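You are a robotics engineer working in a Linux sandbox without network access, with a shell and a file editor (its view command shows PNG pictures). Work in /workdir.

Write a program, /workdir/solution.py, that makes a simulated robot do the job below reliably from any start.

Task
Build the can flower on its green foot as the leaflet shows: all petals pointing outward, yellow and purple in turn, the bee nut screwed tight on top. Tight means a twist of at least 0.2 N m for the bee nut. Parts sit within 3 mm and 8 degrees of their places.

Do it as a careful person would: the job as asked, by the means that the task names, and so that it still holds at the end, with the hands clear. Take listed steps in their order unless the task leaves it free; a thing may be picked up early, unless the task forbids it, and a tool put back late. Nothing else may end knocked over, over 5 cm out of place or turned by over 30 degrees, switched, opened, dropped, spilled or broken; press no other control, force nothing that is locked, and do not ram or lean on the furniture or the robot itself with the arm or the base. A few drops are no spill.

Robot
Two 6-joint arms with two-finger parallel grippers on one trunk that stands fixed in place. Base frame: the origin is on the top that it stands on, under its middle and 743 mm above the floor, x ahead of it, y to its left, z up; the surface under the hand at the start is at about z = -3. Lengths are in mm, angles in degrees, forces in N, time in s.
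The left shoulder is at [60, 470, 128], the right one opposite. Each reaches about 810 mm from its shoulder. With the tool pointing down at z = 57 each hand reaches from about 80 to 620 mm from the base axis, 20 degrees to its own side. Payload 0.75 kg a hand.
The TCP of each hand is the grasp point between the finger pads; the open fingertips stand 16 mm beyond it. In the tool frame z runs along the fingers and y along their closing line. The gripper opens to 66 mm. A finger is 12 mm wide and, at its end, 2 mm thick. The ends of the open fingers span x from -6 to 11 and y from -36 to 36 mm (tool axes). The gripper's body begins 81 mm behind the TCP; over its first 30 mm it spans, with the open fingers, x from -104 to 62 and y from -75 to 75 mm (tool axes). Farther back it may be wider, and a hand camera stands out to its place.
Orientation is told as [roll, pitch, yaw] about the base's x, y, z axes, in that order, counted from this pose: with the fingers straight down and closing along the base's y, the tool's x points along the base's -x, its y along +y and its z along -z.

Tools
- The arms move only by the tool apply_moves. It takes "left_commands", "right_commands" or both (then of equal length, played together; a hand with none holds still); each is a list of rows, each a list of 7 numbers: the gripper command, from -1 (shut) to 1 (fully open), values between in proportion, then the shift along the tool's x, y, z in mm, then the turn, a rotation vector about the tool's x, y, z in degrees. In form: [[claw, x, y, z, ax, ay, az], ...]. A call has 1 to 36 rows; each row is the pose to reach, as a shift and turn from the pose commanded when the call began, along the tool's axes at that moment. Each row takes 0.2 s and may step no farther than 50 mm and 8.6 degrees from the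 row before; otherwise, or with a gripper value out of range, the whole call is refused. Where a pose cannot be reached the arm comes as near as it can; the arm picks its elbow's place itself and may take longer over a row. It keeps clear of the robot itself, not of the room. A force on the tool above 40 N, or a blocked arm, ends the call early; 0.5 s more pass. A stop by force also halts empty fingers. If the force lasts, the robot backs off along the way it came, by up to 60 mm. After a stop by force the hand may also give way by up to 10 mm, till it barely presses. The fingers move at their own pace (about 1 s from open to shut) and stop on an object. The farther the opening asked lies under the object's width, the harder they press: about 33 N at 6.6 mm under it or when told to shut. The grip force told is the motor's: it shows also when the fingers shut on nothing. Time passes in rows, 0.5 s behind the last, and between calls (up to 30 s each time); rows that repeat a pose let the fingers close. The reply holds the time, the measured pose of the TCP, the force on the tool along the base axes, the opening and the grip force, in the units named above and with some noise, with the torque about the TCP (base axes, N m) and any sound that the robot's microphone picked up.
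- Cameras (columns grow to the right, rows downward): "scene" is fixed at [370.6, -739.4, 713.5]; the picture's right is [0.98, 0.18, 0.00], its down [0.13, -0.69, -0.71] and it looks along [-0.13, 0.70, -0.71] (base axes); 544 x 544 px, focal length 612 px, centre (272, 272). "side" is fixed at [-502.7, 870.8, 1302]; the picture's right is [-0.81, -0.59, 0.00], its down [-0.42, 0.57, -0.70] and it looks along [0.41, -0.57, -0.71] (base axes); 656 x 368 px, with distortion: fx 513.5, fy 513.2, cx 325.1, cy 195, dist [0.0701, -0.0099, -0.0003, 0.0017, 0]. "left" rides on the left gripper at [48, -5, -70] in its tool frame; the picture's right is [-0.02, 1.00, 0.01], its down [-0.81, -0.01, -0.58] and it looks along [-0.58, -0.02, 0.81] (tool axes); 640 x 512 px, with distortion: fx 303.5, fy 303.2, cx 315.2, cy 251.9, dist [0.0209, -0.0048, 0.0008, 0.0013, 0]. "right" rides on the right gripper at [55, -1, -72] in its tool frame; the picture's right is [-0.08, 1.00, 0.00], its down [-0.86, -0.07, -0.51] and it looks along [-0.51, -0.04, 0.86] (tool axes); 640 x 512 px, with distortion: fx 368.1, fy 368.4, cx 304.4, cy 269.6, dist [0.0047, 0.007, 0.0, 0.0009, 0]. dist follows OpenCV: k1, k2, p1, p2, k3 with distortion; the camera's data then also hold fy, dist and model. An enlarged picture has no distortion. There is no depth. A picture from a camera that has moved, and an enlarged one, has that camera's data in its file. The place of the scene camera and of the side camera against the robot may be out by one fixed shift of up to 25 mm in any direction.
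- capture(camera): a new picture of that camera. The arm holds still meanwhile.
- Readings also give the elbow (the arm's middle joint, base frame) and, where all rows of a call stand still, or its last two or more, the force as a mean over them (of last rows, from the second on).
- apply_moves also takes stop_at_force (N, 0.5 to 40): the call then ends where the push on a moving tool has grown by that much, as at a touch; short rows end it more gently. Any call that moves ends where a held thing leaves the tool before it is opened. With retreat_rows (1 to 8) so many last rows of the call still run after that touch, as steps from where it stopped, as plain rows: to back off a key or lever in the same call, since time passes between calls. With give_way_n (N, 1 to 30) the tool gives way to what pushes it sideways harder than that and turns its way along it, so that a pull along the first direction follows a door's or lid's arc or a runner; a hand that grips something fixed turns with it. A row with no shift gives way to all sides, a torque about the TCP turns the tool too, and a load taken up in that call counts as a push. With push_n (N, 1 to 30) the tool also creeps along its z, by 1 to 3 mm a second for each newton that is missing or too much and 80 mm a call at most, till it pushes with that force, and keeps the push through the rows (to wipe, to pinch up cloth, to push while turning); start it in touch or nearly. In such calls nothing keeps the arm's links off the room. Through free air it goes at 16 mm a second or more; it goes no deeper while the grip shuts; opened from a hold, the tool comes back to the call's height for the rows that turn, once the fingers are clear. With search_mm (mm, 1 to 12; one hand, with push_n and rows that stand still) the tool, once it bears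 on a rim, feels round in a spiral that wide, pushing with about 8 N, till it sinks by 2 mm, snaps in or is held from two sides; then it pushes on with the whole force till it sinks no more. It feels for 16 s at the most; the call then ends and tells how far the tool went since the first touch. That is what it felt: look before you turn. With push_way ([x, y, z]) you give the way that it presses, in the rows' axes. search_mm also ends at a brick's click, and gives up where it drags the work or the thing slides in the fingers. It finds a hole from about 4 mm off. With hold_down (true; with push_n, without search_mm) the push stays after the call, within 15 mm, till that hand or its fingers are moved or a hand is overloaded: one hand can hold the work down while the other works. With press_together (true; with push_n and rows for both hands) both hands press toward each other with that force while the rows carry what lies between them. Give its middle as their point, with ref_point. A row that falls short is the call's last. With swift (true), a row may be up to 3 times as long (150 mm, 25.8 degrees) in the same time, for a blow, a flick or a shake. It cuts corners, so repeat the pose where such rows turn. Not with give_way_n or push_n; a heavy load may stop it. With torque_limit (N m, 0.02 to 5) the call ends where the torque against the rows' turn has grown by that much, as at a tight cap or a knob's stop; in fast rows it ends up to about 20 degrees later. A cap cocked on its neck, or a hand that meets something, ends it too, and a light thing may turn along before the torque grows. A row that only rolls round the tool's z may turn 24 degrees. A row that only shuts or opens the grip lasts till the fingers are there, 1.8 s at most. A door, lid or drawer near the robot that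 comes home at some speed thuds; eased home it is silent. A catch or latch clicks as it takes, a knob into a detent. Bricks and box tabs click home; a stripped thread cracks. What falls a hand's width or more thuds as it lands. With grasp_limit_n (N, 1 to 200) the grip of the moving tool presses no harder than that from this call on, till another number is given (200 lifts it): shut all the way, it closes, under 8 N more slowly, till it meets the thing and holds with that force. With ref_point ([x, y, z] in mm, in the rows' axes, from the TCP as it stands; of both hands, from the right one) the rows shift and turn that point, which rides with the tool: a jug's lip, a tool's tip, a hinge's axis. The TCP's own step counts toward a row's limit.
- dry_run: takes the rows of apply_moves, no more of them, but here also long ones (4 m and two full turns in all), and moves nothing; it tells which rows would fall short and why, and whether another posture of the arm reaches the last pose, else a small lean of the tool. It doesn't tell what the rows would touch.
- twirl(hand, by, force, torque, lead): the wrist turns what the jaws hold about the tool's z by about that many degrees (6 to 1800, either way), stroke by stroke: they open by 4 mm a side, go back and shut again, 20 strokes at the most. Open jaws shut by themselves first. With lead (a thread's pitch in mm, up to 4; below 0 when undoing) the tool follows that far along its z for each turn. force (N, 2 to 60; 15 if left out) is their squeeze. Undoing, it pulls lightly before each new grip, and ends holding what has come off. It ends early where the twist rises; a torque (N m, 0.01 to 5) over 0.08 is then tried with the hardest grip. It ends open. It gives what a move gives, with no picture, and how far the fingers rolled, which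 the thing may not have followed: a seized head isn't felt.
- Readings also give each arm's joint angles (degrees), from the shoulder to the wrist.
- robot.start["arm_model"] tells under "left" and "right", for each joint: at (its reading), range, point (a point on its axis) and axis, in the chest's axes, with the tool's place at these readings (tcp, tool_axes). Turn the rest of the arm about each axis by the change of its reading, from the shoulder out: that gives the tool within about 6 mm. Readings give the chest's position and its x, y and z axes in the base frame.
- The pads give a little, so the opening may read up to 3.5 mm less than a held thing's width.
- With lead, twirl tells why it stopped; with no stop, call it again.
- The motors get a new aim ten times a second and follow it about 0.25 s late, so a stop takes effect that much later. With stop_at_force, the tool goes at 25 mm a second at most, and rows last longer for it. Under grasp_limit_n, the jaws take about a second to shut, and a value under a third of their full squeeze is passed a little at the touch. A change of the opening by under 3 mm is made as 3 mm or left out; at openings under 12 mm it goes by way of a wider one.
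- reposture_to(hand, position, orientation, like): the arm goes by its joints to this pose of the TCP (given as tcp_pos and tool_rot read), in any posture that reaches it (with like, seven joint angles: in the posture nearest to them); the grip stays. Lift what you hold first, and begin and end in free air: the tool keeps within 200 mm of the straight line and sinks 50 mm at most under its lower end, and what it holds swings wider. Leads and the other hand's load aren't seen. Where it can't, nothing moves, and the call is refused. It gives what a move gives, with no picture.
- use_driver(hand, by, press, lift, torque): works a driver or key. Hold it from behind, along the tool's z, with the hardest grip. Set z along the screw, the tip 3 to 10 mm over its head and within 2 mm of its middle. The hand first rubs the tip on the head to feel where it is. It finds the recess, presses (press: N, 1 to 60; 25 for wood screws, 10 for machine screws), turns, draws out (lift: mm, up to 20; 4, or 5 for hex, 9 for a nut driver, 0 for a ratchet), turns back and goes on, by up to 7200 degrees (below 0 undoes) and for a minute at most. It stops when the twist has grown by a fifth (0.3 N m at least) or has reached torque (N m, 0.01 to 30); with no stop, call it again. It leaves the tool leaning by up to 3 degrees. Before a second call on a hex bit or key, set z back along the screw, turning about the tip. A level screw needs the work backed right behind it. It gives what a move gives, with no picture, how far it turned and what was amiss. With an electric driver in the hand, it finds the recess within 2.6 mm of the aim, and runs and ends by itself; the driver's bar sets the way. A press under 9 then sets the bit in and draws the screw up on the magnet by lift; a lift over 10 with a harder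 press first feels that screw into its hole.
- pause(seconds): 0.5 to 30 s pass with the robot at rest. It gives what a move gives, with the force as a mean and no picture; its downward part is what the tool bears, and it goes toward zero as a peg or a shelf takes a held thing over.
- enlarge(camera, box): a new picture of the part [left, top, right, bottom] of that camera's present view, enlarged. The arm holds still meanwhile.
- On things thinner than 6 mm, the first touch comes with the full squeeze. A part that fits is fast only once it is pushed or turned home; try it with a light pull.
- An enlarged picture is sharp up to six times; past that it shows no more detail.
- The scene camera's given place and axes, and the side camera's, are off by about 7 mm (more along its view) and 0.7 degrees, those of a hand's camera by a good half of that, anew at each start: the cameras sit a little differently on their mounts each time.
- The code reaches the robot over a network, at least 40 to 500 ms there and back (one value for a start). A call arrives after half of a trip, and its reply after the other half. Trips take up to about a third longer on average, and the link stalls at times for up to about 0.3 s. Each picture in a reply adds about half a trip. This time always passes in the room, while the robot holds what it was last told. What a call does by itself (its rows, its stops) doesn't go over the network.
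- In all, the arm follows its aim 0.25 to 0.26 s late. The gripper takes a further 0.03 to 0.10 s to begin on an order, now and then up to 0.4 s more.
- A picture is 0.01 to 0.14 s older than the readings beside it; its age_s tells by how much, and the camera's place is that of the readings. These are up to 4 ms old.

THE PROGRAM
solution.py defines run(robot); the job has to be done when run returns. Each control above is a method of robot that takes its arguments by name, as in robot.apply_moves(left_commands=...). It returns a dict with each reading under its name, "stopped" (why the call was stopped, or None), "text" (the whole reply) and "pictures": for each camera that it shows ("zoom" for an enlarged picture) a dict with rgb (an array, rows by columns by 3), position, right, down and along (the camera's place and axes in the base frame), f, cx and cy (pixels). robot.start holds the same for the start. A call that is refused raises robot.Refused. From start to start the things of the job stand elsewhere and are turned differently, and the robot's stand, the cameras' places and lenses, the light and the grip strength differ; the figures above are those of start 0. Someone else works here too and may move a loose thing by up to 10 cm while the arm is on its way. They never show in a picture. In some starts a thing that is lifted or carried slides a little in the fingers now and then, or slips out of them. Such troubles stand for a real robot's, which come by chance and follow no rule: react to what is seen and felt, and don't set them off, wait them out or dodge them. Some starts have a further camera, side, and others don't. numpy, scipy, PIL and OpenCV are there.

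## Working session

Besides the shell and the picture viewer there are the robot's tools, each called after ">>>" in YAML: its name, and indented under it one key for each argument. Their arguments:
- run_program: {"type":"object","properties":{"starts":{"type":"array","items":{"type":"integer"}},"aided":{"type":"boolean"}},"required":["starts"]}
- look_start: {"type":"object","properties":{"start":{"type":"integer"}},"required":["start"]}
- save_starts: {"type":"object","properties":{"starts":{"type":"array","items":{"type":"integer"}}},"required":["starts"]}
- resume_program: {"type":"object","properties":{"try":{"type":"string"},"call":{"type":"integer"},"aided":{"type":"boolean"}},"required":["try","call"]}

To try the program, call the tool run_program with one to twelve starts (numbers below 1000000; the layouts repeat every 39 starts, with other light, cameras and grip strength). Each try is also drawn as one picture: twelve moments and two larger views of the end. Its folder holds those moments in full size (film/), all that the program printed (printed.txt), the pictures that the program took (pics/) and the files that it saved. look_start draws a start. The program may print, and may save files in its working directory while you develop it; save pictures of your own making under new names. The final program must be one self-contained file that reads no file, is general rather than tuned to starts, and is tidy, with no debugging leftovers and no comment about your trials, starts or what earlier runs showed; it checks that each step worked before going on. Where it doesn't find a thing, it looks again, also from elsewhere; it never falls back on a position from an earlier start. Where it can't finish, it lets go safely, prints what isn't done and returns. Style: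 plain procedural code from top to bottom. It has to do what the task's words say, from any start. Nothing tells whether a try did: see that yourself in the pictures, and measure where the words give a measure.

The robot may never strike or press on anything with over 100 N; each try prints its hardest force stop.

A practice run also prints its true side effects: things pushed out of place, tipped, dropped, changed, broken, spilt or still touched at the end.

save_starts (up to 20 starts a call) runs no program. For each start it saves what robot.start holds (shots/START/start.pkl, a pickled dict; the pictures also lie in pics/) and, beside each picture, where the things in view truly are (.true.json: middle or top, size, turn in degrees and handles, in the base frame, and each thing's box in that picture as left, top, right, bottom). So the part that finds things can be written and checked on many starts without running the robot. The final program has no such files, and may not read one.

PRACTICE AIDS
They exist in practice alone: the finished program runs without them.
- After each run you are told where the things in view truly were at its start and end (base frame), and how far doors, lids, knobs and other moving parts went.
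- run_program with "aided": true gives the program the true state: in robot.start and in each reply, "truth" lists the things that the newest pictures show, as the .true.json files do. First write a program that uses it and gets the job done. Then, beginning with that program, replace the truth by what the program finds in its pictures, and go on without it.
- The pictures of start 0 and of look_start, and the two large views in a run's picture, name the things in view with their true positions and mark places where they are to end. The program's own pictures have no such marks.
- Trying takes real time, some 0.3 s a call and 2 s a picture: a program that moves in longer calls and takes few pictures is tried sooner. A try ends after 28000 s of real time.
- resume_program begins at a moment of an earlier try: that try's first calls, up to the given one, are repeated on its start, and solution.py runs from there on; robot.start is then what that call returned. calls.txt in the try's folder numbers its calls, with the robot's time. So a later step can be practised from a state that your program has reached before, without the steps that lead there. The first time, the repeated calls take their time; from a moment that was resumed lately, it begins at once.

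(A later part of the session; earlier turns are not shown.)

```bash
cd /workdir && cat src/70_*.py src/80_*.py src/90_*.py
```

```text
# ---------------------------------------------------------------- choosing grasps, and places to take a new grasp

# For each kind: the width at which it is gripped, and the height of the fingertips on it.
GRIPS = {"bead": (18, 14), "leaves": (15.9, 4.5), "large disc": (20, 14.5), "spacer": (20, 5.5), "dome": (28, 3.6),
         "small disc": (20, 14.5), "bee": (26, 4.5), "large petal": (11.8, 3.5), "small petal": (11.8, 3.5)}
# Leans of the tool from a part's axis, each with how far the fingertips' lower corner stays short of that axis.
LEANS = ((0, 5.1), (8, 4.6), (16, 3.8), (25, 3.0), (35, 2.2), (45, 1.5), (42, 3.3), (54, 1.9), (65, 0.4), (78, -1.7))
PLAY = 8.0
REGRASP_COST = 7.0


def grip_width(kind):
    return GRIPS[kind][0] * WORLD["scale"]


def grasp_of(azimuth, lean, short):
    """The tool's pose in a part's frame, with the fingertips' lower corners beside its origin."""
    side = -1 if lean < 0 else 1
    corner = FINGERTIP - [side * finger_section(0)[0], 0, 0]
    return turn("z", azimuth) @ shift(side * short) @ turn("y", 180 + lean) @ shift(*-corner)


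def knob_height(kind, grasp):
    """How low the fingertips can take a petal's knob and still be clear of its blade and of the disc."""
    rim = [[x * half, side * (gap / 2 + setback), -back] for back in (0, 3, 7, 12, 20) for side in (-1, 1)
           for half, setback, thickness in [finger_section(back)] for x in np.linspace(-1, 1, 7)
           for gap in (grip_width(kind), grip_width(kind) + PLAY + 2 * thickness)]
    x, y, z = moved(grasp, FINGERTIP + rim).T
    return max(3.3, (1.4 + 0.25 * x - z)[(x > 0) & (np.abs(y) < 1.5 + 0.5 * x)].max(initial=0))


def grasps_for(kind):
    """The grasps of a kind of part, and how awkward each is."""
    grasps, scale = [], WORLD["scale"]
    for azimuth, (lean, short) in itertools.product(range(0, 360, 15), [*LEANS, *np.multiply(LEANS[1:], [-1, 1])]):
        grasp, cost = grasp_of(azimuth, lean, 1.5 if kind == "bee" else short), (lean / 32) ** 2
        if "petal" in kind:
            height = knob_height(kind, grasp)
            contact = height + max(short, 0) * np.tan(np.radians(abs(lean)))
            if contact < 8.2 * scale:
                grasps.append((shift(z=height) @ grasp, cost + 0.35 * (contact - 3.3) ** 2))
            if azimuth % 180 == 90 and abs(lean) < 60:
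                grasps.append((turn("x", 180) @ shift(z=1.6) @ grasp_of(azimuth, lean, min(short, 90 / max(abs(lean), 1) - 1)), 2.0))
        elif abs(lean) < 60 and (kind != "leaves" or abs(wrap(azimuth, 180)) <= 30):
            grasps.append((shift(z=GRIPS[kind][1] * scale) @ grasp, cost))
            if kind in ("dome", "leaves") and abs(lean) > 30:
                grasps.append((shift(z=7) @ turn("x", 180) @ grasp, 2.0))
    return np.array([grasp for grasp, _ in grasps]), np.array([cost for _, cost in grasps])


def tool_ways(place, grasps):
    """The tool poses that are passed on the way to and from a place, for each grasp."""
    tools = place["pose"] @ grasps
    ways = [shift(z=rise) @ tools for rise in place["rises"]]
    return ways + [ways[0] @ shift(z=-25)]


def reach_costs(place, grasps):
    """For each hand and grasp, how hard it is to reach a place; endless where it cannot be done."""
    costs = np.full((len(HANDS), len(grasps)), np.inf)
    steep = np.flatnonzero((place["pose"] @ grasps)[:, 2, 2] < -0.15)
    for row, hand in zip(costs, HANDS if len(steep) else ()):
        joints = np.array([joints_for(hand, tools) for tools in tool_ways(place, grasps[steep])])
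        room = np.where(np.ptp(joints, axis=0).max(1) < 70, joint_room(joints).min(0), 0)
        row[steep] = np.where(room > 3, place["cost"] + np.maximum(16 - room, 0) / 8, np.inf)
    return costs


def add_crowding(costs, place, grasps, gap, tree):
    """Raises the costs of the grasps at a place by how close to things they bring the arm."""
    for row, hand in zip(costs, HANDS):
        room = np.where(np.isfinite(row), 2.0, 0.0)
        for tools in tool_ways(place, grasps):
            if (room > 0.6).any():
                room[room > 0.6] = np.minimum(room[room > 0.6], ease(hand, tools[room > 0.6], gap, tree))
        row += np.where(room > 0.6, 4 * np.maximum(1.6 - room, 0) ** 2, np.inf)


def free_spots(part, tree):
    """Some roomy spots on the table, apart from each other and not far from the part and the foot."""
    cells = GRID[::4, ::4].reshape(-1, 2)
    cells = cells[(cells[:, 0] > 90) & (cells[:, 0] < 480) & (np.abs(cells[:, 1]) < 600)]
    room = cKDTree(tree.data[:, :2], balanced_tree=False).query(cells)[0] - SHAPES[part["kind"]]["radius"]
    detour = norm(cells - part["pose"][:2, 3], axis=1) + norm(cells - foot()["pose"][:2, 3], axis=1)
    spots = []
    for i in np.argsort(detour / 25 - np.minimum(room, 35)):
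        if room[i] > 8 and len(spots) < 7 and all(norm(cells[i] - spot) > 100 for spot in spots):
            spots.append(cells[i])
    return spots


def table_places(part, tree):
    """The poses in which a part may be put down for a new grasp."""
    shape = SHAPES[part["kind"]]
    rests = [rest for name, rest in shape["rests"].items()
             if name != "on its tab" and rest[2, 2] > part["pose"][2, 2] - 0.6]
    places = []
    for spot, rest, yaw in itertools.product(free_spots(part, tree), rests, range(0, 360, 30)):
        pose = turn("z", yaw) @ rest
        pose = shift(*spot - moved(pose, shape["middle"])[:2], WORLD["table"]) @ pose
        places.append(dict(pose=pose, rises=(0.7, 20.0), cost=0.0))
        if part["pose"][2, 2] < -0.5 and abs(rest[2, 2]) < 0.5:
            places.append(dict(pose=pose, rises=(6.5, 20.0), cost=1.0))
    return places


def cheapest_chain(start, goals, stops, own, direct):
    """The cheapest way from the start to a goal, by way of three stops at most.

    Gives its cost, the first grasp, and the places after the start, the goals being numbered before the stops.
    """
    values, choices = [goals.min(0)], [goals.argmin(0)]
    onward = []
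    for _ in range(3 if len(stops) else 0):
        leaving = stops + own + values[-1]
        arriving = stops + leaving.min(1, keepdims=True) + REGRASP_COST
        onward.append(leaving.argmin(1))
        values.append(arriving.min(0))
        choices.append(arriving.argmin(0))
    totals = start + np.array(values)
    totals[0] += 0 if direct else np.inf
    level, first = np.unravel_index(totals.argmin(), totals.shape)
    chain, grasp = [], first
    for step in range(level, 0, -1):
        chain.append(len(goals) + choices[step][grasp])
        grasp = onward[step - 1][choices[step][grasp]]
    return totals.min(), first, chain + [choices[0][grasp]]


def start_costs(part, grasps, own):
    """For each hand and grasp, how hard it is to have the part so now. The last grasp is the present one."""
    if part["state"] == "held":
        costs = np.full((len(HANDS), len(grasps)), np.inf)
        costs[[ARMS[hand]["load"] is part for hand in HANDS], -1] = 0
        return costs
    place = dict(pose=part["pose"], rises=(max(0.3 - lowest_point(part), 0), 16.0), cost=0.0)
    costs = reach_costs(place, grasps) + own
    add_crowding(costs, place, grasps, grip_width(part["kind"]) + PLAY, obstacles(part))
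    return costs + failure_costs(part, place, grasps)


def failure_costs(part, place, grasps):
    """Makes tool poses dearer that are like those with which something went wrong."""
    costs, tools = np.zeros((len(HANDS), len(grasps))), place["pose"] @ grasps
    for hand, failed in part["failed"]:
        alike = np.einsum("kij,ij->k", tools[:, :3, :3], failed[:3, :3]) > 2.75
        costs[HANDS.index(hand)] += 2.5 * alike * (norm(tools[:, :3, 3] - failed[:3, 3], axis=1) < 16)
    return costs


def plan(part, goals, added=(), direct=True, regrasp=True):
    """The next move toward one of the goals: its cost, hand, grasp and place; None if there is no way."""
    grasps, own = grasps_for(part["kind"])
    grasps, own = np.concatenate([grasps, [part.get("grasp", grasps[0])]]), np.r_[own, np.inf]
    tree, gap = obstacles(part, added), grip_width(part["kind"]) + PLAY
    start = start_costs(part, grasps, own).ravel()
    places, costs, checked, total = [], [], set(), np.inf
    for more in (lambda: goals, lambda: table_places(part, tree))[:1 + regrasp]:
        if total > start.min() + REGRASP_COST + 1 or not places:
            places += more()
            costs += [reach_costs(place, grasps) + failure_costs(part, place, grasps) for place in places[len(costs):]]
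        while True:
            table = np.reshape(costs, (len(costs), -1))
            total, first, chain = cheapest_chain(start, table[:len(goals)], table[len(goals):], np.tile(own, 2), direct)
            if total == np.inf or checked.issuperset(chain):
                break
            for i in set(chain) - checked:
                add_crowding(costs[i], places[i], grasps, gap, tree)
                checked.add(i)
    if total == np.inf:
        return None
    return dict(cost=total, hand=HANDS[first // len(grasps)], grasp=grasps[first % len(grasps)],
                place=places[chain[0]], final=len(chain) == 1, steps=len(chain))


# ---------------------------------------------------------------- the flower, as it stands and as it is to be

SEAT_HEIGHT, PLATE_HEIGHT = 18.4, 10.0
SLOT_RADIUS = {"large disc": 34.0, "small disc": 28.0}
LONGEST_SLIDE = 36.0


def foot():
    return parts_that_are("loose", "built", "lost", kind="foot")[0]


def stacked():
    """The parts on the rod, from the lowest up."""
    return sorted((part for part in parts_that_are("built") if part["kind"] in STACK), key=lambda part: part["pose"][2, 3])


def anchor():
    """The part by which the flower is best located: its highest disc, or its foot."""
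    return ([foot()] + [part for part in stacked() if part["kind"] in PETAL_OF])[-1]


def rod_top():
    return moved(foot()["pose"], UP * SHAPES["foot"]["height"])


def seat_height(level):
    return SEAT_HEIGHT * WORLD["scale"] + sum(SHAPES[kind]["height"] for kind in STACK[:level])


def rod_goals(level):
    """The poses in which a part may sit on the rod: petals over the leaves, small petals between the large."""
    kind, seat = STACK[level], foot()["pose"][:3, 3] + UP * seat_height(level)
    guide, offset = {"large disc": ("leaves", 0), "small disc": ("large disc", 30)}.get(kind, ("none", 0))
    yaws = np.arange(0, 360, 15)
    for part in parts_that_are("built", kind=guide):
        yaws = bearing(part["pose"][:3, 0]) + offset + np.arange(0, 360, 60)
    top = rod_top()[2] - seat[2]
    rises = np.linspace(np.clip(top - 90, 0, LONGEST_SLIDE) + 10 * (kind == "leaves"), top + 8, 3)
    return [dict(pose=shift(*seat) @ turn("z", yaw), rises=rises, cost=0.0) for yaw in yaws]


def slot_pose(disc, number):
    return disc["pose"] @ turn("z", 60 * number) @ shift(*WORLD["scale"] * np.r_[SLOT_RADIUS[disc["kind"]], 0, PLATE_HEIGHT])


def slot_goals(disc, colour):
    """The empty slots of a disc that may take a petal of this colour: large petals take turns."""
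    petals = parts_that_are("built", kind=PETAL_OF[disc["kind"]])
    numbers = set(range(6)) - {petal["slot"] for petal in petals}
    if petals and disc["kind"] == "large disc":
        numbers = {number for number in numbers if (number - petals[0]["slot"]) % 2 == (colour != petals[0]["colour"])}
    return [dict(pose=slot_pose(disc, number), rises=(0.0, 18.0), cost=0.0, slot=number) for number in sorted(numbers)]


def flower_to_come(level):
    """Points on all that may stand out from the rod once it is filled up to this level."""
    clouds = []
    for below, kind in enumerate(STACK[:level]):
        pose = shift(*foot()["pose"][:3, 3] + UP * seat_height(below))
        clouds += [part_cloud(dict(kind=kind, pose=pose @ turn("z", yaw))) for yaw in range(0, 180 if kind == "leaves" else 1, 20)]
        if kind in PETAL_OF:
            clouds += [part_cloud(dict(kind=PETAL_OF[kind], pose=slot_pose(dict(kind=kind, pose=pose), number / 3)))
                       for number in range(18)]
    return clouds


# ---------------------------------------------------------------- taking parts, and putting them in their places

def lose(part):
    part["state"] = "lost"
    raise Setback(f"the {part['kind']} is not where it was")


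def pick(hand, part, grasp):
    """Takes a loose part after a last look at it, lifts it, and sees how it is held."""
    kind, planned, width = part["kind"], dict(part), grip_width(part["kind"])
    ARMS[hand]["gap"] = max(LOOKING_GAP, width + 2 * PLAY)
    if not go_and_look(hand, part["pose"] @ grasp, part):
        lose(part)
    if not same_part(part, planned, 5):
        raise Setback(f"the {kind} has shifted")
    goal = part["pose"] @ grasp
    ARMS[hand]["gap"] = width + PLAY
    travel(hand, joints_for(hand, goal @ shift(z=-30)), rest=0)
    hover = goal @ shift(z=-(22 if kind == "bee" else 12))
    glide(hand, hover, step=8)
    settle(hand, hover, FINGERTIP, across=0.8, along=2.5)
    glide(hand, goal, step=5)
    settle(hand, goal, FINGERTIP, across=1.0, along=0.9, tries=5)
    part["grasp"] = inv(part["pose"]) @ tool_pose(hand)
    part["grasp"] = part["grasp"] @ shift(y=moved(inv(part["grasp"]), UP * moved(grasp, FINGERTIP))[1])
    set_gap(hand, 0)
    part["state"], ARMS[hand]["load"] = "held", part
    glide(hand, shift(z=20) @ tool_pose(hand), step=6)
    if finger_gap(hand) < 3 or not look_in_hand(hand):
        raise Setback(f"the {kind} is not held well")


def let_go(hand, part, state):
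    """Opens the fingers a little and draws them back from a part."""
    tool = tool_pose(hand)
    part.update(state=state, pose=tool @ inv(part.pop("grasp")))
    ARMS[hand]["load"] = None
    set_gap(hand, grip_width(part["kind"]) + PLAY)
    glide(hand, tool @ shift(z=-25), step=7, rest=0, free=False)
    return tool


def put_down(hand, part, place):
    """Sets a part on the table for a new grasp, and sees how it comes to lie."""
    goal = shift(z=place["rises"][0]) @ place["pose"] @ part["grasp"]
    travel(hand, joints_for(hand, shift(z=19) @ goal))
    look_in_hand(hand)
    goal = shift(z=place["rises"][0]) @ place["pose"] @ part["grasp"]
    glide(hand, shift(z=5) @ goal, step=6)
    glide(hand, goal, step=3, free=False)
    if miss_of(hand, goal, FINGERTIP)[2] > 1:
        glide(hand, shift(z=-miss_of(hand, goal, FINGERTIP)[2]) @ goal, step=3, free=False)
    let_go(hand, part, "loose")


def look_at_flower(hand, near, points=None):
    """Measures where the flower stands now, and how its highest disc is turned."""
    part = anchor()
    before = part["pose"]
    if not go_and_look(hand, near, part, points):
        if len(parts_that_are("built")) == 1:
            lose(part)
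        raise Setback("the flower is not seen")
    for rider in parts_that_are("built"):
        if rider["kind"] == PETAL_OF.get(part["kind"]):
            rider["pose"] = part["pose"] @ inv(before) @ rider["pose"]
        elif rider is not part:
            rider["pose"] = shift(*(part["pose"] - before)[:3, 3]) @ rider["pose"]


def enter(hand, part, pose, lead, depth):
    """Brings a point of the held part to just over where a pose puts it, and lowers it. Tells if it went in."""
    above = shift(z=4) @ pose
    travel(hand, joints_for(hand, shift(z=8) @ above @ part["grasp"]), rest=1)
    if not look_in_hand(hand):
        raise Setback(f"the {part['kind']} is not seen in the hand")
    point = moved(inv(part["grasp"]), lead)
    glide(hand, above @ part["grasp"], step=5)
    settle(hand, above @ part["grasp"], point, across=0.45, along=1.8)
    goal = shift(z=-depth) @ pose @ part["grasp"]
    glide(hand, goal, step=3, free=False)
    if miss_of(hand, goal, point)[2] > depth - 3.5:
        glide(hand, shift(z=-2.5) @ goal, step=3, free=False)
    if miss_of(hand, goal, point)[2] > depth - 3.5:
        glide(hand, shift(z=8) @ above @ part["grasp"], step=5)
        raise Setback(f"the {part['kind']} did not go in")


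def thread(hand, part, place):
    """Slides a part down the rod, as far as the hand can follow it."""
    level = len(stacked())
    seat = frame(place["pose"][:3, :3], foot()["pose"][:3, 3] + UP * seat_height(level))
    top = rod_top()[2] - seat[2, 3]
    enter(hand, part, shift(z=top) @ seat, np.zeros(3), 7.0)
    tree, rise = obstacles(), 0.0
    while rise < place["rises"][0] and ease(hand, [shift(z=rise) @ seat @ part["grasp"]], finger_gap(hand) + PLAY, tree)[0] < 0.5:
        rise += 2
    glide(hand, shift(z=rise) @ seat @ part["grasp"], step=7, free=False)
    near = let_go(hand, part, "built")
    part["pose"] = seat
    check_seated(hand, part, near)


def plant(hand, petal, slot):
    """Pushes a petal's tab into a slot of the highest disc."""
    seat = aligned(slot_pose(anchor(), slot), UP + anchor()["pose"][:3, 2])
    tab = SHAPES[petal["kind"]]["hull"][:, 2].min()
    enter(hand, petal, shift(z=-tab) @ seat, UP * tab, 6.0)
    glide(hand, shift(z=-0.7) @ seat @ petal["grasp"], step=3, free=False)
    near = let_go(hand, petal, "built")
    petal.update(pose=seat, slot=slot)
    check_seated(hand, petal, near)


def check_seated(hand, part, near):
    seat = part["pose"]
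    ARMS[hand]["gap"] = LOOKING_GAP
    if not go_and_look(hand, near, part):
        lose(part)
    error = six_of(inv(seat) @ part["pose"])
    if norm(error[:3]) > 3 or norm(error[3:5]) > 8:
        part["state"] = "loose"
        raise Setback(f"the {part['kind']} does not sit in its place")


# ---------------------------------------------------------------- the job

ATTEMPTS = 12


def goals_for(part):
    return slot_goals(anchor(), part["colour"]) if "petal" in part["kind"] else rod_goals(len(stacked()))


def next_move(kind):
    """The part of this kind to deal with now, and its next move. Parts that lie awkwardly go first."""
    parts = parts_that_are("held") or sorted(parts_that_are("loose", kind=kind), key=lambda part: (
        len(part["failed"]) // 3, part["pose"][2, 2] > 0.6, norm(part["pose"][:2, 3] - foot()["pose"][:2, 3])))
    for part in parts:
        move = plan(part, goals_for(part))
        if move:
            return part, move
    raise Setback(f"there is no way to get a {kind} to its place")


def carry_out(part, move):
    """Makes one move with a part. If that fails, moves like it become dearer."""
    hand, place = move["hand"], move["place"]
    part["failed"].append((hand, (part if part["state"] == "loose" else place)["pose"] @ move["grasp"]))
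    if part["state"] == "loose":
        pick(hand, part, move["grasp"])
    elif not move["final"]:
        put_down(hand, part, place)
    elif "slot" in place:
        rim = moved(anchor()["pose"], circle(SLOT_RADIUS[anchor()["kind"]] + 6, PLATE_HEIGHT + 1, 18))
        look_at_flower(hand, place["pose"] @ part["grasp"], np.vstack([rim, moved(place["pose"], circle(6, 1, 10))]))
        plant(hand, part, place["slot"])
    else:
        look_at_flower(hand, shift(z=place["rises"][-1] - 10) @ place["pose"] @ part["grasp"])
        thread(hand, part, place)
    part["failed"].pop()


def regain():
    """After a setback: notes what has left the fingers, and sets back what is held but not seen."""
    for hand in HANDS:
        part = ARMS[hand]["load"]
        if part and finger_gap(hand) < 3:
            part.update(state="lost", pose=tool_pose(hand) @ inv(part.pop("grasp")))
            ARMS[hand]["load"] = None


def add_part(kind):
    """Adds one part of this kind to the flower. Tells if that worked."""
    before = len(parts_that_are("built", kind=kind))
    for _ in range(2 * ATTEMPTS):
        try:
            regain()
            if not parts_that_are("held") and not search(kind) and not parts_that_are("loose", kind=kind):
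                break
            carry_out(*next_move(kind))
        except Setback as setback:
            print(f"Setback: {setback}.")
        if len(parts_that_are("built", kind=kind)) > before:
            return True
    return False
```

```bash
cd /workdir && cat dev/hooks.py dev/e6.py dev/off.py dev/d1.py dev/use.sh dev/build.sh; ls runs/016_start0
```

```text
# ======== development hooks
import pickle, time, os, sys
np.set_printoptions(precision=2, suppress=True, linewidth=200)
LOG = []; COUNT = dict(calls=0, pics=0); T0 = time.time(); DBG = open('dbg.txt', 'w', buffering=1)
def dbg(*a): print('[%d %.0fs p%d]' % (COUNT['calls'], LINK['last']['t'], COUNT['pics'] - 1), *a, file=DBG)
_call = call
def _strip(r):
    d = {a: b for a, b in r.items() if a != 'pictures'}
    if r.get('pictures'): d['pictures'] = {c: {a: b for a, b in p.items() if a != 'rgb'} for c, p in r['pictures'].items()}
    return d
def call(name, **k):
    if not LOG: LOG.append(('start', None, _strip(LINK['robot'].start), {}))
    COUNT['calls'] += 1; r = _call(name, **k); d = _strip(r)
    if r.get('pictures'):
        COUNT['pics'] += 1; d['npic'] = COUNT['pics']; d['q'] = {h: read_joints(h) for h in HANDS}
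    if 'truth' in r: LINK['truth'] = r['truth']
    if r.get('stopped'): dbg('STOPPED', name, r['stopped'])
    for line in r.get('text', '').split('\n'):
        if 'sound' in line or 'heard' in line: dbg('SOUND', line)
    LOG.append((name, k, d, {h: ARMS[h]['command'] for h in HANDS}))
    return r
def note(*a): NOTES.append((COUNT['pics'] - 1, pickle.dumps(a)))
NOTES = []
def save_log(): pickle.dump(LOG, open('log.pkl', 'wb')); pickle.dump(NOTES, open('notes.pkl', 'wb'))
def snap(light=False):
    W = dict(WORLD)
    if light: W.update(fixed=None, parts=[dict(p, sightings=[{'hand': s['hand']} for s in p['sightings']]) for p in W['parts']], sightings=[{k: s[k] for k in ('hand', 'joints')} for s in W['sightings']], clutter=None)
    return W, ARMS
def checkpoint(): pickle.dump(snap(), open('state_%d.pkl' % COUNT['calls'], 'wb'))
_parts_in = parts_in
def parts_in(picture, outline, thorough=False):
    t = time.process_time(); r = _parts_in(picture, outline, thorough); note('parts_in', outline, thorough, r, snap(True))
    if WORLD['surveyed']: dbg('parts_in', outline.mean(0).round(), round(spread(outline)), [(s['kind'], s['colour'], round(s['score'], 2)) for s in r], round(time.process_time() - t, 1))
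    return r
def desc(m):
    if not m: return 'NONE'
    g=m['grasp']; return '%.1f %s az %.0f lean %.0f steps %d'%(m['cost'],m['hand'][0],wrap(bearing(g[:3,1])-90),np.degrees(np.arctan2(g[2,0],-g[2,2])),m['steps'])
def _wrap(name, after):
    f = globals()[name]
    def g(*a, **k):
        ctx = after(*a, **k); next(ctx)
        try: r = f(*a, **k)
        except Setback as e:
            try: ctx.send(e)
            except StopIteration: pass
            raise
        try: ctx.send(r)
        except StopIteration: pass
        return r
    globals()[name] = g
FITS = []
def _bf(*a, **k):
    r = yield
    FITS.append(r)
_wrap('best_fit', _bf)
def _fits(): return [('%.2f/%.2f' % (s['score'], s['shown']) if s else None) for s in FITS]
def _idx(part): return [p is part for p in WORLD['parts']].index(True)
def _la(hand, part, *a, **k):
    FITS.clear(); b = part['pose']; before = pickle.dumps(snap(True)); r = yield
    dbg('  look_at', part['kind'], r, _fits(), (part['pose'] - b)[:3, 3].round(1), six_of(inv(b) @ part['pose'])[3:].round(1)); note('look_at', hand, _idx(part), list(FITS), pickle.loads(before))
_wrap('look_at', _la)
def _lh(hand, *a, **k):
    FITS.clear(); part = ARMS[hand]['load']; b = inv(part['grasp']); before = pickle.dumps(snap(True)); r = yield
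    n = inv(part['grasp']); dbg('  in_hand', r, _fits(), 'gap', finger_gap(hand), (n - b)[:3, 3].round(1), rot_vector(n[:3, :3] @ b[:3, :3].T).round(1)); note('in_hand', hand, _idx(part), list(FITS), pickle.loads(before))
_wrap('look_in_hand', _lh)
def _co(part, move):
    if part['state'] == 'loose': checkpoint(); save_log()
    dbg('MOVE', part['kind'], part['colour'], part['state'], part['pose'][:3, 3].round(), 'tilt %.0f' % angle_between(part['pose'][:3, 2], UP), desc(move), move['place'].get('slot', '')); r = yield
    if r: dbg('SETBACK', r)
_wrap('carry_out', _co)
def _se(hand, goal, point=(0, 0, 12), *a, **k):
    c = COUNT['calls']; m = miss_of(hand, goal, point); r = yield
    dbg('    settle', r, COUNT['calls'] - c, m.round(1), miss_of(hand, goal, point).round(1))
_wrap('settle', _se)
def _gl(hand, goal, step=12.0, rest=1, free=True, **k):
    r = yield
    if not free and rest: dbg('    push', miss_of(hand, goal, FINGERTIP).round(1), LINK['last'][hand + '_ft_force'])
_wrap('glide', _gl)
def restore(robot, f):
    W, A = pickle.load(open('/workdir/runs/' + f, 'rb')); LINK.update(robot=robot, last=robot.start); WORLD.update(W); ARMS.update(A); build_shapes(W['scale'])
def run(robot):
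    try:
        begin(robot); survey(); foot()['state']='built'
        dbg(WORLD['calibration'],wanted(),[ARMS[h]['finger_score'] for h in HANDS],round(time.time()-T0),round(time.process_time()))
        global ATTEMPTS; ATTEMPTS=3
        for kind in STACK[:4]+['large petal']*3:
            if not add_part(kind): break
    finally: save_log(); print(COUNT,round(time.time()-T0),round(time.process_time()))
import sys,pickle,glob,time; sys.path.insert(0,'/workdir')
import main as M
from main import *
from mont import mont
np.set_printoptions(precision=2,suppress=True,linewidth=200)
def load(run):
    L=pickle.load(open(f'/workdir/runs/{run}/log.pkl','rb')); k=run.split('start')[1]
    class Rb: start=dict(L[0][2])
    import json
    Rb.start['pictures']={h:dict(json.load(open(f'/workdir/runs/{run}/pics/000_{h}.json')),rgb=np.zeros((512,640,3))) for h in HANDS} if 'pictures' not in L[0][2] else {h:dict(p,rgb=np.zeros((512,640,3))) for h,p in L[0][2]['pictures'].items()}
    set_up_arms(Rb); build_shapes(.965); WORLD.update(table=-4,parts=[],fixed=robot_cloud())
    fs=[f for f in sorted(glob.glob(f'/workdir/runs/{run}/pics/*.png'),key=lambda f:int(f.split('/')[-1].split('_')[0])) if '/000_' not in f]
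    out=[]
    for n,k,d,c in L:
        if 'left_tcp_pos' in d: last=d
        if 'npic' in d and len(out)<len(fs):
            p=list(d['pictures'].values())[0]; h=k['camera']
            out.append(dict(size=np.array([640,512]),file=fs[len(out)],hand=h,joints=d['q'].get(h),gap=last.get(h+'_finger_gap'),focal=p['f'],centre=np.array([p['cx'],p['cy']])-.5,truth=d.get('truth'),t=last['t'],tag=p.get('tag'),box=k.get('box')))
    return L,out
def pic(p): return dict(p,rgb=cv2.GaussianBlur(cv2.imread(p['file'])[:,:,::-1].astype(np.float32),(0,0),.8))
def bgr(p): return np.ascontiguousarray(p['rgb'][:,:,::-1].clip(0,255).astype(np.uint8))
def overlay(p,S,im=None):
    im=bgr(p) if im is None else im
    for i,s in enumerate(S):
        if 'local' not in s: continue
        E,_=seen_edges(p,s['kind'],camera_of(p)@s['local'],screens_in(p,np.full(3,9999.))); uv,n=drawn_edges(p,s['local'],E); d,f=nearest_edges(p,uv,n,2.5)
        for u,o in zip(uv,f&(abs(d)<1)): cv2.circle(im,tuple(np.round(u*16).astype(int)),26,(0,255,0) if o else (0,0,255),-1,cv2.LINE_AA,4)
        cv2.putText(im,'%s %.2f'%(s['kind'],s['score']),(5,500-36*i),0,1.2,(255,0,0),2)
    return im
from off import *
def state(run):
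    f=sorted(glob.glob(f'/workdir/runs/{run}/state_*.pkl'),key=lambda f:int(f.split('_')[-1][:-4]))[0]
    W,A=pickle.load(open(f,'rb')); WORLD.update(W); [ARMS[h].update(A[h]) for h in HANDS]; build_shapes(W['scale'])
if __name__=='__main__':
  for k in sys.argv[1:]:
    L,P=load(k); state(k)
    T={}
    for n,kk,d,c in L:
        for t in (d.get('truth') or []):
            T[(t['name'],tuple(np.round(t.get('centre',t.get('top')))))]=t
    T=list(T.values())
    print(k,WORLD['calibration'],len(T))
    E=calibration_errors(WORLD['calibration'],np.zeros((len(WORLD['parts']),6))); i=0
    for p in WORLD['parts']:
        m=middle_of(p); t=min(T,key=lambda t:norm(np.array(t.get('centre',t.get('top')))-m))
        e=E[i:i+1+len(p['sightings'])]; i+=len(e)
        print('%-12s %-7s'%(p['kind'],p['colour']),m.round(1),'tilt %.1f low %.1f'%(angle_between(p['pose'][:3,2],UP),moved(p['pose'],SHAPES[p['kind']]['hull'])[:,2].min()-WORLD['table']),t['name'][:12],(m-t.get('centre',t.get('top'))).round(1),''.join(s['hand'][0] for s in p['sightings']),np.round([s['score'] for s in p['sightings']],2),norm(e,axis=1).round(1))
#!/bin/bash
cd /workdir && dev/build.sh && cat main.py dev/hooks.py dev/$1.py > solution.py && python3 -m py_compile solution.py
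#!/bin/bash
cd /workdir && cat src/*.py > main.py && python3 -m py_compile main.py
calls.txt
dbg.txt
film
film.png
log.pkl
notes.pkl
pics
printed.txt
solution.py
state_174.pkl
state_200.pkl
state_227.pkl
state_252.pkl
state_284.pkl
```

```bash
cd /workdir && head -90 runs/016_start0/dbg.txt | cut -c1-170
```

```text
[174 105s p154] [-0.08  0.34  0.31 -1.54 -0.98 -1.61  0.06  0.08  0.03  0.08 -0.32  0.02  1.31  0.69 -0.52 -0.71 -3.3   4.84 -0.14  0.07  0.49  0.21  0.    0.05 -5.58 97.
[174 105s p154] MOVE bead green loose [239.  23.  -6.] tilt 0 0.0 l az 0 lean -0 steps 1 
[177 116s p155]   look_at bead True ['0.85/1.00'] [-1.3  1.2 -0.4] [-0.   0.1 -0. ]
[182 121s p155]     settle True 3 [-0.5  5.3 -2.4] [-0.4  0.2 -0.2]
[183 122s p155]     settle True 0 [0.2 0.8 0. ] [0.2 0.8 0. ]
[186 125s p156]   in_hand True ['0.84/0.73'] gap 16.0 [-0.1  0.1 -0.1] [0.2 0.1 0. ]
[186 125s p156] MOVE bead green held [238.  24.  -6.] tilt 0 0.0 l az -0 lean -0 steps 1 
[188 128s p157]   look_at foot True ['0.91/1.00'] [-0.3  0.2 -1.8] [-0.1  0.   0. ]
[190 129s p158]   in_hand True ['0.90/0.73'] gap 16.0 [0.2 0.1 1.6] [-0.4  0.6  0. ]
[194 133s p158]     settle True 3 [-0.6 -1.2  1.7] [0.1 0.2 0.9]
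[195 134s p158]     push [ 0.1 -0.1  1.8] [-0.4, -1.2, 5.6]
[196 138s p158]     push [-0.5  0.6  3.1] [0.7, -5.3, 5.3]
[200 142s p159]   look_at bead True ['1.00/0.69'] [-0.1  0.1  1.4] [ 0.  0. -0.]
[200 142s p159] MOVE leaves green loose [412. -20.  -5.] tilt 0 0.1 r az 0 lean -8 steps 1 
[203 151s p160]   look_at leaves True ['0.81/1.00'] [-2.2  1.3 -0.7] [0.  0.  0.5]
[207 155s p160]     settle True 2 [-1.2 -2.5 -5.7] [ 0.2 -0.2 -1.6]
[209 157s p160]     settle True 1 [0.3 0.9 1.6] [0.2 0.3 0.3]
[212 160s p161]   in_hand True ['0.76/0.75'] gap 14.3 [ 0.1 -0.2  0.1] [-0.4  0.   0.1]
[212 160s p161] MOVE leaves green held [410. -19.  -6.] tilt 0 0.0 r az 0 lean -8 steps 1 
[214 163s p162]   look_at foot True ['0.90/0.76'] [-3.3  0.7  2.3] [-0. -0.  0.]
[216 164s p163]   in_hand True ['0.72/0.75', '0.73/0.75'] gap 14.3 [-0. -0.  0.] [ 0.2 -0.  -0. ]
[220 169s p163]     settle True 3 [ 1.4  1.8 -3.3] [ 0.4 -0.1 -0.7]
[221 170s p163]     push [-0.1 -0.6  4.4] [3.4, 17.3, 3.7]
[222 172s p163]     push [ 0.1 -0.9 -1.8] [1.2, 10.3, 3.3]
[223 175s p163]     push [-1.2 -1.2  5.5] [1.8, 0.9, 4.3]
[227 179s p164]   look_at leaves True ['0.79/0.81'] [-0.2 -1.3  0.4] [ 0.  -0.   0.2]
[227 179s p164] MOVE bead green loose [183. 150.  -5.] tilt 0 0.0 l az 0 lean -0 steps 1 
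[230 188s p165]   look_at bead True ['0.85/1.00'] [-0.5  0.3 -0.1] [ 0. -0. -0.]
[234 192s p165]     settle True 2 [-0.1  1.2  2.6] [-0.  -0.1  0.9]
[235 193s p165]     settle True 0 [-0.4  0.2  0. ] [-0.4  0.2  0. ]
[238 196s p166]   in_hand True ['0.88/0.74'] gap 16.0 [ 0.3  0.2 -1.3] [-0.  0. -0.]
[238 196s p166] MOVE bead green held [182. 151.  -6.] tilt 0 0.0 l az -0 lean -0 steps 1 
[240 199s p167]   look_at foot True ['0.97/0.70'] [ 3.7 -0.7 -2.5] [ 0. -0.  0.]
[242 200s p168]   in_hand True ['0.91/0.74'] gap 16.0 [ 0. -0. -0.] [-0.  0. -0.]
[246 204s p168]     settle True 3 [ 0.9 -1.4  2.5] [ 0.3 -0.1 -0.6]
[247 206s p168]     push [ 0.1 -0.2 -3.9] [-0.2, -1.4, 4.5]
[248 209s p168]     push [-0.8  0.3  1.4] [1.3, -4.8, 11.3]
[252 213s p169]   look_at bead True ['0.98/0.79'] [-0.6  0.6  1.7] [0. 0. 0.]
[252 213s p169] MOVE large disc wood loose [ 346. -221.   -6.] tilt 0 0.0 r az 0 lean -0 steps 1 
[255 221s p170]   look_at large disc True ['0.91/0.96'] [-0.4 -0.2  0.2] [-0.  -0.   0.1]
[259 225s p170]     settle True 2 [-2.  -0.6  3.5] [-0.3  0.5  0.4]
[261 228s p170]     settle True 1 [-1.1 -0.9  0.1] [ 0.7  0.3 -0.2]
[264 230s p171]   in_hand True ['0.93/0.71'] gap 18.0 [-0.2 -0.1  0.2] [-0.2  0.1 -0.2]
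[264 230s p171] MOVE large disc wood held [ 346. -221.   -5.] tilt 0 0.0 r az -0 lean -0 steps 1 
[266 234s p172]   look_at foot False [None, None] [0. 0. 0.] [-0.  0.  0.]
[268 235s p173]   look_at foot True ['0.65/0.44', '0.77/0.44'] [-2.7  0.2  5.3] [0. 0. 0.]
[270 237s p174]   in_hand True ['0.93/0.72'] gap 18.0 [ 0.  -0.1  4.8] [0.2 0.3 0.7]
[277 243s p174]     settle True 6 [-0.1  2.2 -2.7] [-0.2 -0.   1.3]
[278 245s p174]     push [-0.2 -0.2  3.7] [4.0, 20.4, 6.9]
[279 247s p174]     push [-0.6 -0.4  0.9] [1.7, 9.2, 5.0]
[280 249s p174]     push [-1.1 -1.1  0.7] [-0.4, 1.9, 4.2]
[284 253s p175]   look_at large disc True ['0.91/0.84'] [-0.7 -1.4 -2.7] [-0.1  0.1  0.1]
[284 253s p175] SETBACK the large disc does not sit in its place
[284 253s p175] MOVE large disc wood loose [150.  50.  67.] tilt 0 0.0 l az 0 lean -0 steps 1 
[287 262s p176]   look_at large disc True ['0.91/0.82'] [ 3.6  0.9 -1.3] [ 0.1 -0.1 -0.7]
[292 268s p176]     settle True 3 [ 0.4  1.6 -2. ] [ 0.  -0.1 -0.1]
[294 270s p176]     settle True 1 [-0.  -0.   1.7] [ 0.1 -0.   0.5]
[297 273s p177]   in_hand True ['0.91/0.55'] gap 18.0 [0.4 0.2 0. ] [ 0.2 -0.  -0.5]
[297 273s p177] MOVE large disc wood held [154.  51.  66.] tilt 0 0.0 l az -0 lean -0 steps 1 
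[298 276s p177] STOPPED apply_moves stopped in row 5 (left hand): the held thing left the tool; the commanded pose is now the measured one
[298 276s p177] SETBACK stopped in row 5 (left hand): the held thing left the tool; the commanded pose is now the measured one
[302 280s p179] parts_in [195. -49.   2.] 52 [('small petal', 'teal', np.float64(0.9))] 0.1
[303 280s p180] parts_in [115. -58.   2.] 50 [] 0.0
[304 280s p181] parts_in [256. -45.   2.] 29 [('small petal', 'teal', np.float64(0.87))] 0.0
[305 280s p182] parts_in [124. 190.   2.] 20 [('bee', 'brass', np.float64(0.72))] 0.0
[306 280s p183] parts_in [337. -68.   2.] 20 [] 0.0
[307 280s p184] parts_in [279.  21.   2.] 18 [('large petal', 'purple', np.float64(0.85))] 0.0
[310 283s p186] parts_in [157. -45.   2.] 59 [('large petal', 'purple', np.float64(0.79))] 0.4
[311 283s p187] parts_in [232. -32.   2.] 51 [] 0.4
[312 283s p188] parts_in [ 402. -102.    2.] 21 [('small petal', 'teal', np.float64(0.88))] 0.0
[313 283s p189] parts_in [218.  34.   2.] 21 [] 0.0
[314 283s p190] parts_in [283.  81.   2.] 19 [('small petal', 'teal', np.float64(0.77))] 0.1
[315 283s p191] parts_in [331. -68.   2.] 17 [] 0.0
[316 283s p192] parts_in [374. 283.   2.] 17 [] 0.0
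[317 283s p193] parts_in [273.  21.   2.] 11 [] 0.0
[318 283s p194] parts_in [125. -83.   2.] 10 [] 0.0
[319 283s p195] parts_in [243.  19.   2.] 9 [] 0.0
[320 283s p196] parts_in [175. 110.   2.] 9 [] 0.0
[321 283s p197] parts_in [118. 198.   2.] 7 [] 0.0
[326 296s p199] parts_in [195.  77.   2.] 70 [] 0.0
[327 296s p200] parts_in [ 92. 176.   2.] 22 [('bee', 'brass', np.float64(0.69))] 0.1
[328 296s p201] parts_in [375.  98.   2.] 18 [] 0.0
[329 296s p202] parts_in [128. 102.   2.] 7 [] 0.0
[330 296s p203] parts_in [292.  82.   2.] 4 [] 0.0
[333 299s p205] parts_in [215.  72.   2.] 72 [] 0.0
[334 299s p206] parts_in [180. -13.   2.] 47 [] 0.0
[335 299s p207] parts_in [112.  -5.   2.] 27 [] 0.0
[336 299s p208] parts_in [123. 183.   2.] 10 [] 0.0
[340 309s p210] parts_in [207.  90.   2.] 61 [] 0.0
[341 309s p211] parts_in [189. -14.   2.] 43 [] 0.0
```

```bash
cd /workdir && cat runs/016_start1/dbg.txt | cut -c1-150
```

```text
[183 91s p163] [-1.07 -0.07  0.47  3.11 -0.78  3.86 -0.14  0.2  -0.32  0.57 -0.17 -0.04 -1.59 -0.64  0.41  4.17 -0.55 -7.44 -0.1  -0.03  0.16  0.34 -0
[183 91s p163] MOVE bead green loose [402. 141.  -3.] tilt 0 0.0 l az 0 lean -0 steps 1 
[186 102s p164]   look_at bead True ['0.89/1.00'] [ 0.  -0.5  0.7] [ 0.  -0.1  0. ]
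[189 106s p164]     settle True 1 [-2.   1.8 -2. ] [-0.1  0.5 -0.2]
[190 107s p164]     settle True 0 [-0.1  0.4 -0.1] [-0.1  0.4 -0.1]
[193 110s p165]   in_hand True ['0.87/0.74'] gap 15.9 [-0.1  0.  -0.7] [-0.1  0.4  0. ]
[193 110s p165] MOVE bead green held [402. 141.  -2.] tilt 0 0.0 l az 0 lean -0 steps 1 
[195 112s p166]   look_at foot True ['0.88/0.97'] [ 0.  -0.5 -1.3] [-0.  -0.1  0. ]
[197 113s p167]   in_hand True ['0.85/0.74'] gap 15.9 [-0.  0.  0.] [-0. -0. -0.]
[201 116s p167]     settle True 3 [ 2.  -1.3  2. ] [ 0.4 -0.   0.7]
[202 118s p167]     push [ 0.2 -0.2  0.2] [1.6, -0.6, 5.3]
[203 122s p167]     push [-0.2  0.4  0.7] [2.6, -1.7, 4.5]
[207 125s p168]   look_at bead True ['0.97/0.70'] [-0.2 -0.   1.4] [-0.  0. -0.]
[207 125s p168] MOVE leaves green loose [338. 379.  -3.] tilt 0 0.0 l az 0 lean -0 steps 1 
[209 128s p169]   look_at leaves True ['0.78/0.94'] [-0.  -0.1 -0. ] [-0.  0.  0.]
[214 134s p169]     settle True 3 [-1.2  1.3  1.4] [-0.2  0.5 -0.3]
[216 136s p169]     settle True 1 [-0.8  0.7 -0. ] [-0.2  0.  -0.3]
[219 138s p170]   in_hand True ['0.82/0.72'] gap 14.4 [0.2 0.1 0. ] [-0.4 -0.1 -0. ]
[219 138s p170] MOVE leaves green held [338. 379.  -3.] tilt 0 0.0 l az -0 lean 0 steps 1 
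[221 141s p171]   look_at foot True ['0.92/0.82'] [0.1 0.2 0. ] [-0. -0.  0.]
[223 142s p172]   in_hand True ['0.78/0.72'] gap 14.4 [ 0. -0.  0.] [ 0.3 -0.  -0. ]
[232 150s p172]     settle False 8 [1.7 0.1 1.4] [-0.7  0.4 -0.4]
[233 151s p172]     push [-0.1  0.6  1.5] [1.6, -2.0, 3.7]
[234 155s p172]     push [-0.3  0.6  1.2] [2.2, -1.2, 4.6]
[238 158s p173]   look_at leaves True ['0.82/0.82'] [0.2 0.5 0.8] [ 0.  -0.  -0.1]
[238 158s p173] MOVE bead green loose [193. -44.  -3.] tilt 0 0.0 l az 15 lean -0 steps 1 
[240 163s p174]   look_at bead True ['0.90/1.00'] [-0.8 -1.2  1.1] [-0. -0. -0.]
[244 167s p174]     settle True 2 [-0.7  1.8 -0.2] [ 0.5 -0.3  0.2]
[246 169s p174]     settle True 1 [ 0.1  0.9 -1.7] [ 0.4 -0.2 -0.5]
[249 172s p175]   in_hand True ['0.83/0.75'] gap 16.2 [-0.2  0.1  0.1] [-0.3 -0.2  0. ]
[249 172s p175] MOVE bead green held [192. -45.  -1.] tilt 0 0.0 l az 15 lean -0 steps 1 
[251 176s p176]   look_at foot True ['0.89/0.78'] [-0.1 -0.1  0.1] [ 0.  0. -0.]
[253 177s p177]   in_hand True ['0.90/0.75'] gap 16.2 [ 0.  -0.  -0.1] [ 0.1 -0.   0. ]
[257 181s p177]     settle True 3 [ 1.2 -1.7  1.4] [ 0.2  0.3 -0.6]
[258 182s p177]     push [-0.3  0.4  0.3] [0.4, -1.3, 4.1]
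[259 186s p177]     push [-0.4  0.5  2. ] [2.0, -2.9, 4.9]
[263 189s p178]   look_at bead True ['0.98/0.76'] [0.  0.5 1.1] [-0.  0.  0.]
[263 189s p178] MOVE large disc wood loose [284.  60.  -3.] tilt 0 0.0 l az 0 lean -0 steps 1 
[265 192s p179]   look_at large disc True ['0.89/0.99'] [-0.6 -0.8  0.8] [ 0.  -0.   0.1]
[268 196s p179]     settle True 1 [-1.3  1.4 -0.5] [-0.4 -0.1 -1.3]
[269 197s p179]     settle True 0 [ 0.2 -0.2  0.6] [ 0.2 -0.2  0.6]
[272 200s p180]   in_hand True ['0.92/0.70'] gap 17.9 [0.2 0.1 0.2] [-0.2  0.3  0.1]
[272 200s p180] MOVE large disc wood held [284.  59.  -2.] tilt 0 0.0 l az 0 lean -0 steps 1 
[274 202s p181]   look_at foot True ['0.77/0.43'] [ 0.4  0.3 -1.6] [-0. -0.  0.]
[276 204s p182]   in_hand True ['0.95/0.70'] gap 17.9 [ 0. -0. -0.] [ 0. -0. -0.]
[277 205s p182]     settle True 0 [-0.  -0.3  0.6] [-0.  -0.3  0.6]
[278 207s p182]     push [ 0.  -0.2 -0.3] [0.3, -0.7, 3.3]
[279 210s p182]     push [-0.7 -0.1  2.5] [0.5, -0.7, 7.1]
[283 213s p183]   look_at large disc True ['0.92/0.86'] [-0.4 -0.   2.4] [-0.1  0.3  0. ]
[283 213s p183] MOVE large petal purple loose [244. 212.   7.] tilt 23 0.0 l az -180 lean -0 steps 1 0
[285 217s p184]   look_at large petal True ['0.94/1.00'] [0.3 0.1 0.3] [-0.  -0.1  0.1]
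[288 220s p184]     settle True 1 [-0.9  0.7  1.3] [-0.5  0.1 -0.1]
[289 222s p184]     settle True 0 [0.2 0.7 0.2] [0.2 0.7 0.2]
[292 224s p185]   in_hand True ['0.94/0.62'] gap 10.1 [-0.2  0.2 -0.3] [-1.1  0.2  0.4]
[292 224s p185] MOVE large petal purple held [244. 212.   7.] tilt 23 0.0 l az -179 lean -0 steps 1 0
[294 228s p186]   look_at large disc True ['0.96/0.41'] [-0.   0.   0.1] [ 0.2 -0.   0. ]
[296 230s p187]   in_hand True ['0.97/0.62'] gap 10.1 [-0.  0.  0.] [-0.  -0.1  0. ]
[305 237s p187]     settle False 8 [-0.3 -0.9  1. ] [-0.8  0.8 -1.8]
[306 239s p187]     push [ 0.7 -0.4 -1.2] [2.6, -1.1, 3.3]
[307 240s p187]     push [ 0.5 -0.3  1.6] [2.9, -1.6, 2.8]
[311 243s p188]   look_at large petal True ['0.88/1.00'] [ 0.5 -0.4  0.6] [ 0.  -0.3 -0. ]
[311 243s p188] MOVE large petal yellow loose [367.  13.   7.] tilt 23 0.0 l az 0 lean -0 steps 1 1
[313 248s p189]   look_at large petal True ['0.84/1.00'] [ 0.1 -0.8  0.1] [-0.1 -0.2  0.1]
[317 251s p189]     settle True 2 [-1.5  1.7 -0.4] [-0.4  0.5 -1.1]
[318 253s p189]     settle True 0 [0.2 0.3 0.1] [0.2 0.3 0.1]
[321 255s p190]   in_hand True ['0.91/0.40'] gap 10.1 [-0.5 -0.1  0.5] [ 1.2 -0.3  0.5]
[321 255s p190] MOVE large petal yellow held [367.  12.   7.] tilt 23 0.0 l az 0 lean 0 steps 1 1
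[323 258s p191]   look_at large disc True ['0.89/0.63'] [ 0.1  0.1 -0.1] [-0.1 -0.   0. ]
[325 259s p192]   in_hand True ['0.87/0.40'] gap 10.1 [ 0.  0. -0.] [ 0.1 -0.   0. ]
[334 267s p192]     settle False 8 [ 1.3 -1.4  2. ] [-0.2  0.6 -0.1]
[335 268s p192]     push [ 3.5 -0.6  3.4] [4.6, -2.3, 10.9]
[336 270s p192]     push [ 4.9 -1.6  5.9] [5.8, -2.4, 13.7]
[337 271s p192] SETBACK the large petal did not go in
[337 271s p192] MOVE large petal yellow held [367.  12.   7.] tilt 23 0.0 l az 0 lean 0 steps 1 3
[339 276s p193]   look_at large disc True ['0.65/0.71', '0.93/0.70'] [-0.1 -0.5 -0.1] [-0.1  0.2 -4.2]
[341 277s p194]   in_hand True ['0.86/0.40'] gap 10.1 [ 0.1  0.1 -0.2] [-0.8  0.6  0. ]
[347 282s p194]     settle True 5 [0.6 1.6 0.9] [-0.1  0.1  0.8]
[348 284s p194]     push [-0.1  0.1 -0.5] [1.1, -0.5, 4.3]
[349 285s p194]     push [ 0.3 -1.  -0.6] [0.6, -1.1, 8.0]
[353 288s p195]   look_at large petal True ['0.89/0.96'] [ 0.2 -0.9  0.5] [-0.1 -0.4  0.2]
[353 288s p195] MOVE large petal purple loose [338. -93.   7.] tilt 23 5.5 l az -90 lean -45 steps 1 2
[355 292s p196]   look_at large petal True ['0.80/1.00'] [ 0.6 -0.7  0.3] [-0.3  0.4  0.2]
[358 296s p196]     settle True 1 [-0.8  1.4 -3.8] [-0.4  0.6 -2.4]
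[360 298s p196]     settle True 1 [ 0.8  1.9 -1. ] [ 0.6 -0.2  0. ]
[363 301s p197]   in_hand True ['0.79/0.53'] gap 10.1 [ 0.8 -0.  -1.1] [ 1.5 -4.1  1.7]
[363 301s p197] MOVE large petal purple held [338. -94.   7.] tilt 23 2.4 l az -88 lean -41 steps 1 2
[365 305s p198]   look_at large disc True ['0.91/0.77'] [ 0.2  0.2 -0.4] [-0.1 -0.1  1.6]
[367 306s p199]   in_hand True ['0.85/0.53'] gap 10.0 [ 0.2  0.  -0.3] [ 0.4 -0.2  0.3]
[376 314s p199]     settle False 8 [-2.7 -0.3 -1.8] [ 0.3 -0.4  1.1]
[377 315s p199]     push [-0.5  0.7 -0.3] [0.5, -2.4, 4.3]
[378 316s p199]     push [-0.   0.2  0.8] [0.5, -1.6, 5.6]
[382 320s p200]   look_at large petal True ['0.86/0.87'] [-0.1  0.4  0.6] [-0.1  0.1 -0.6]
```

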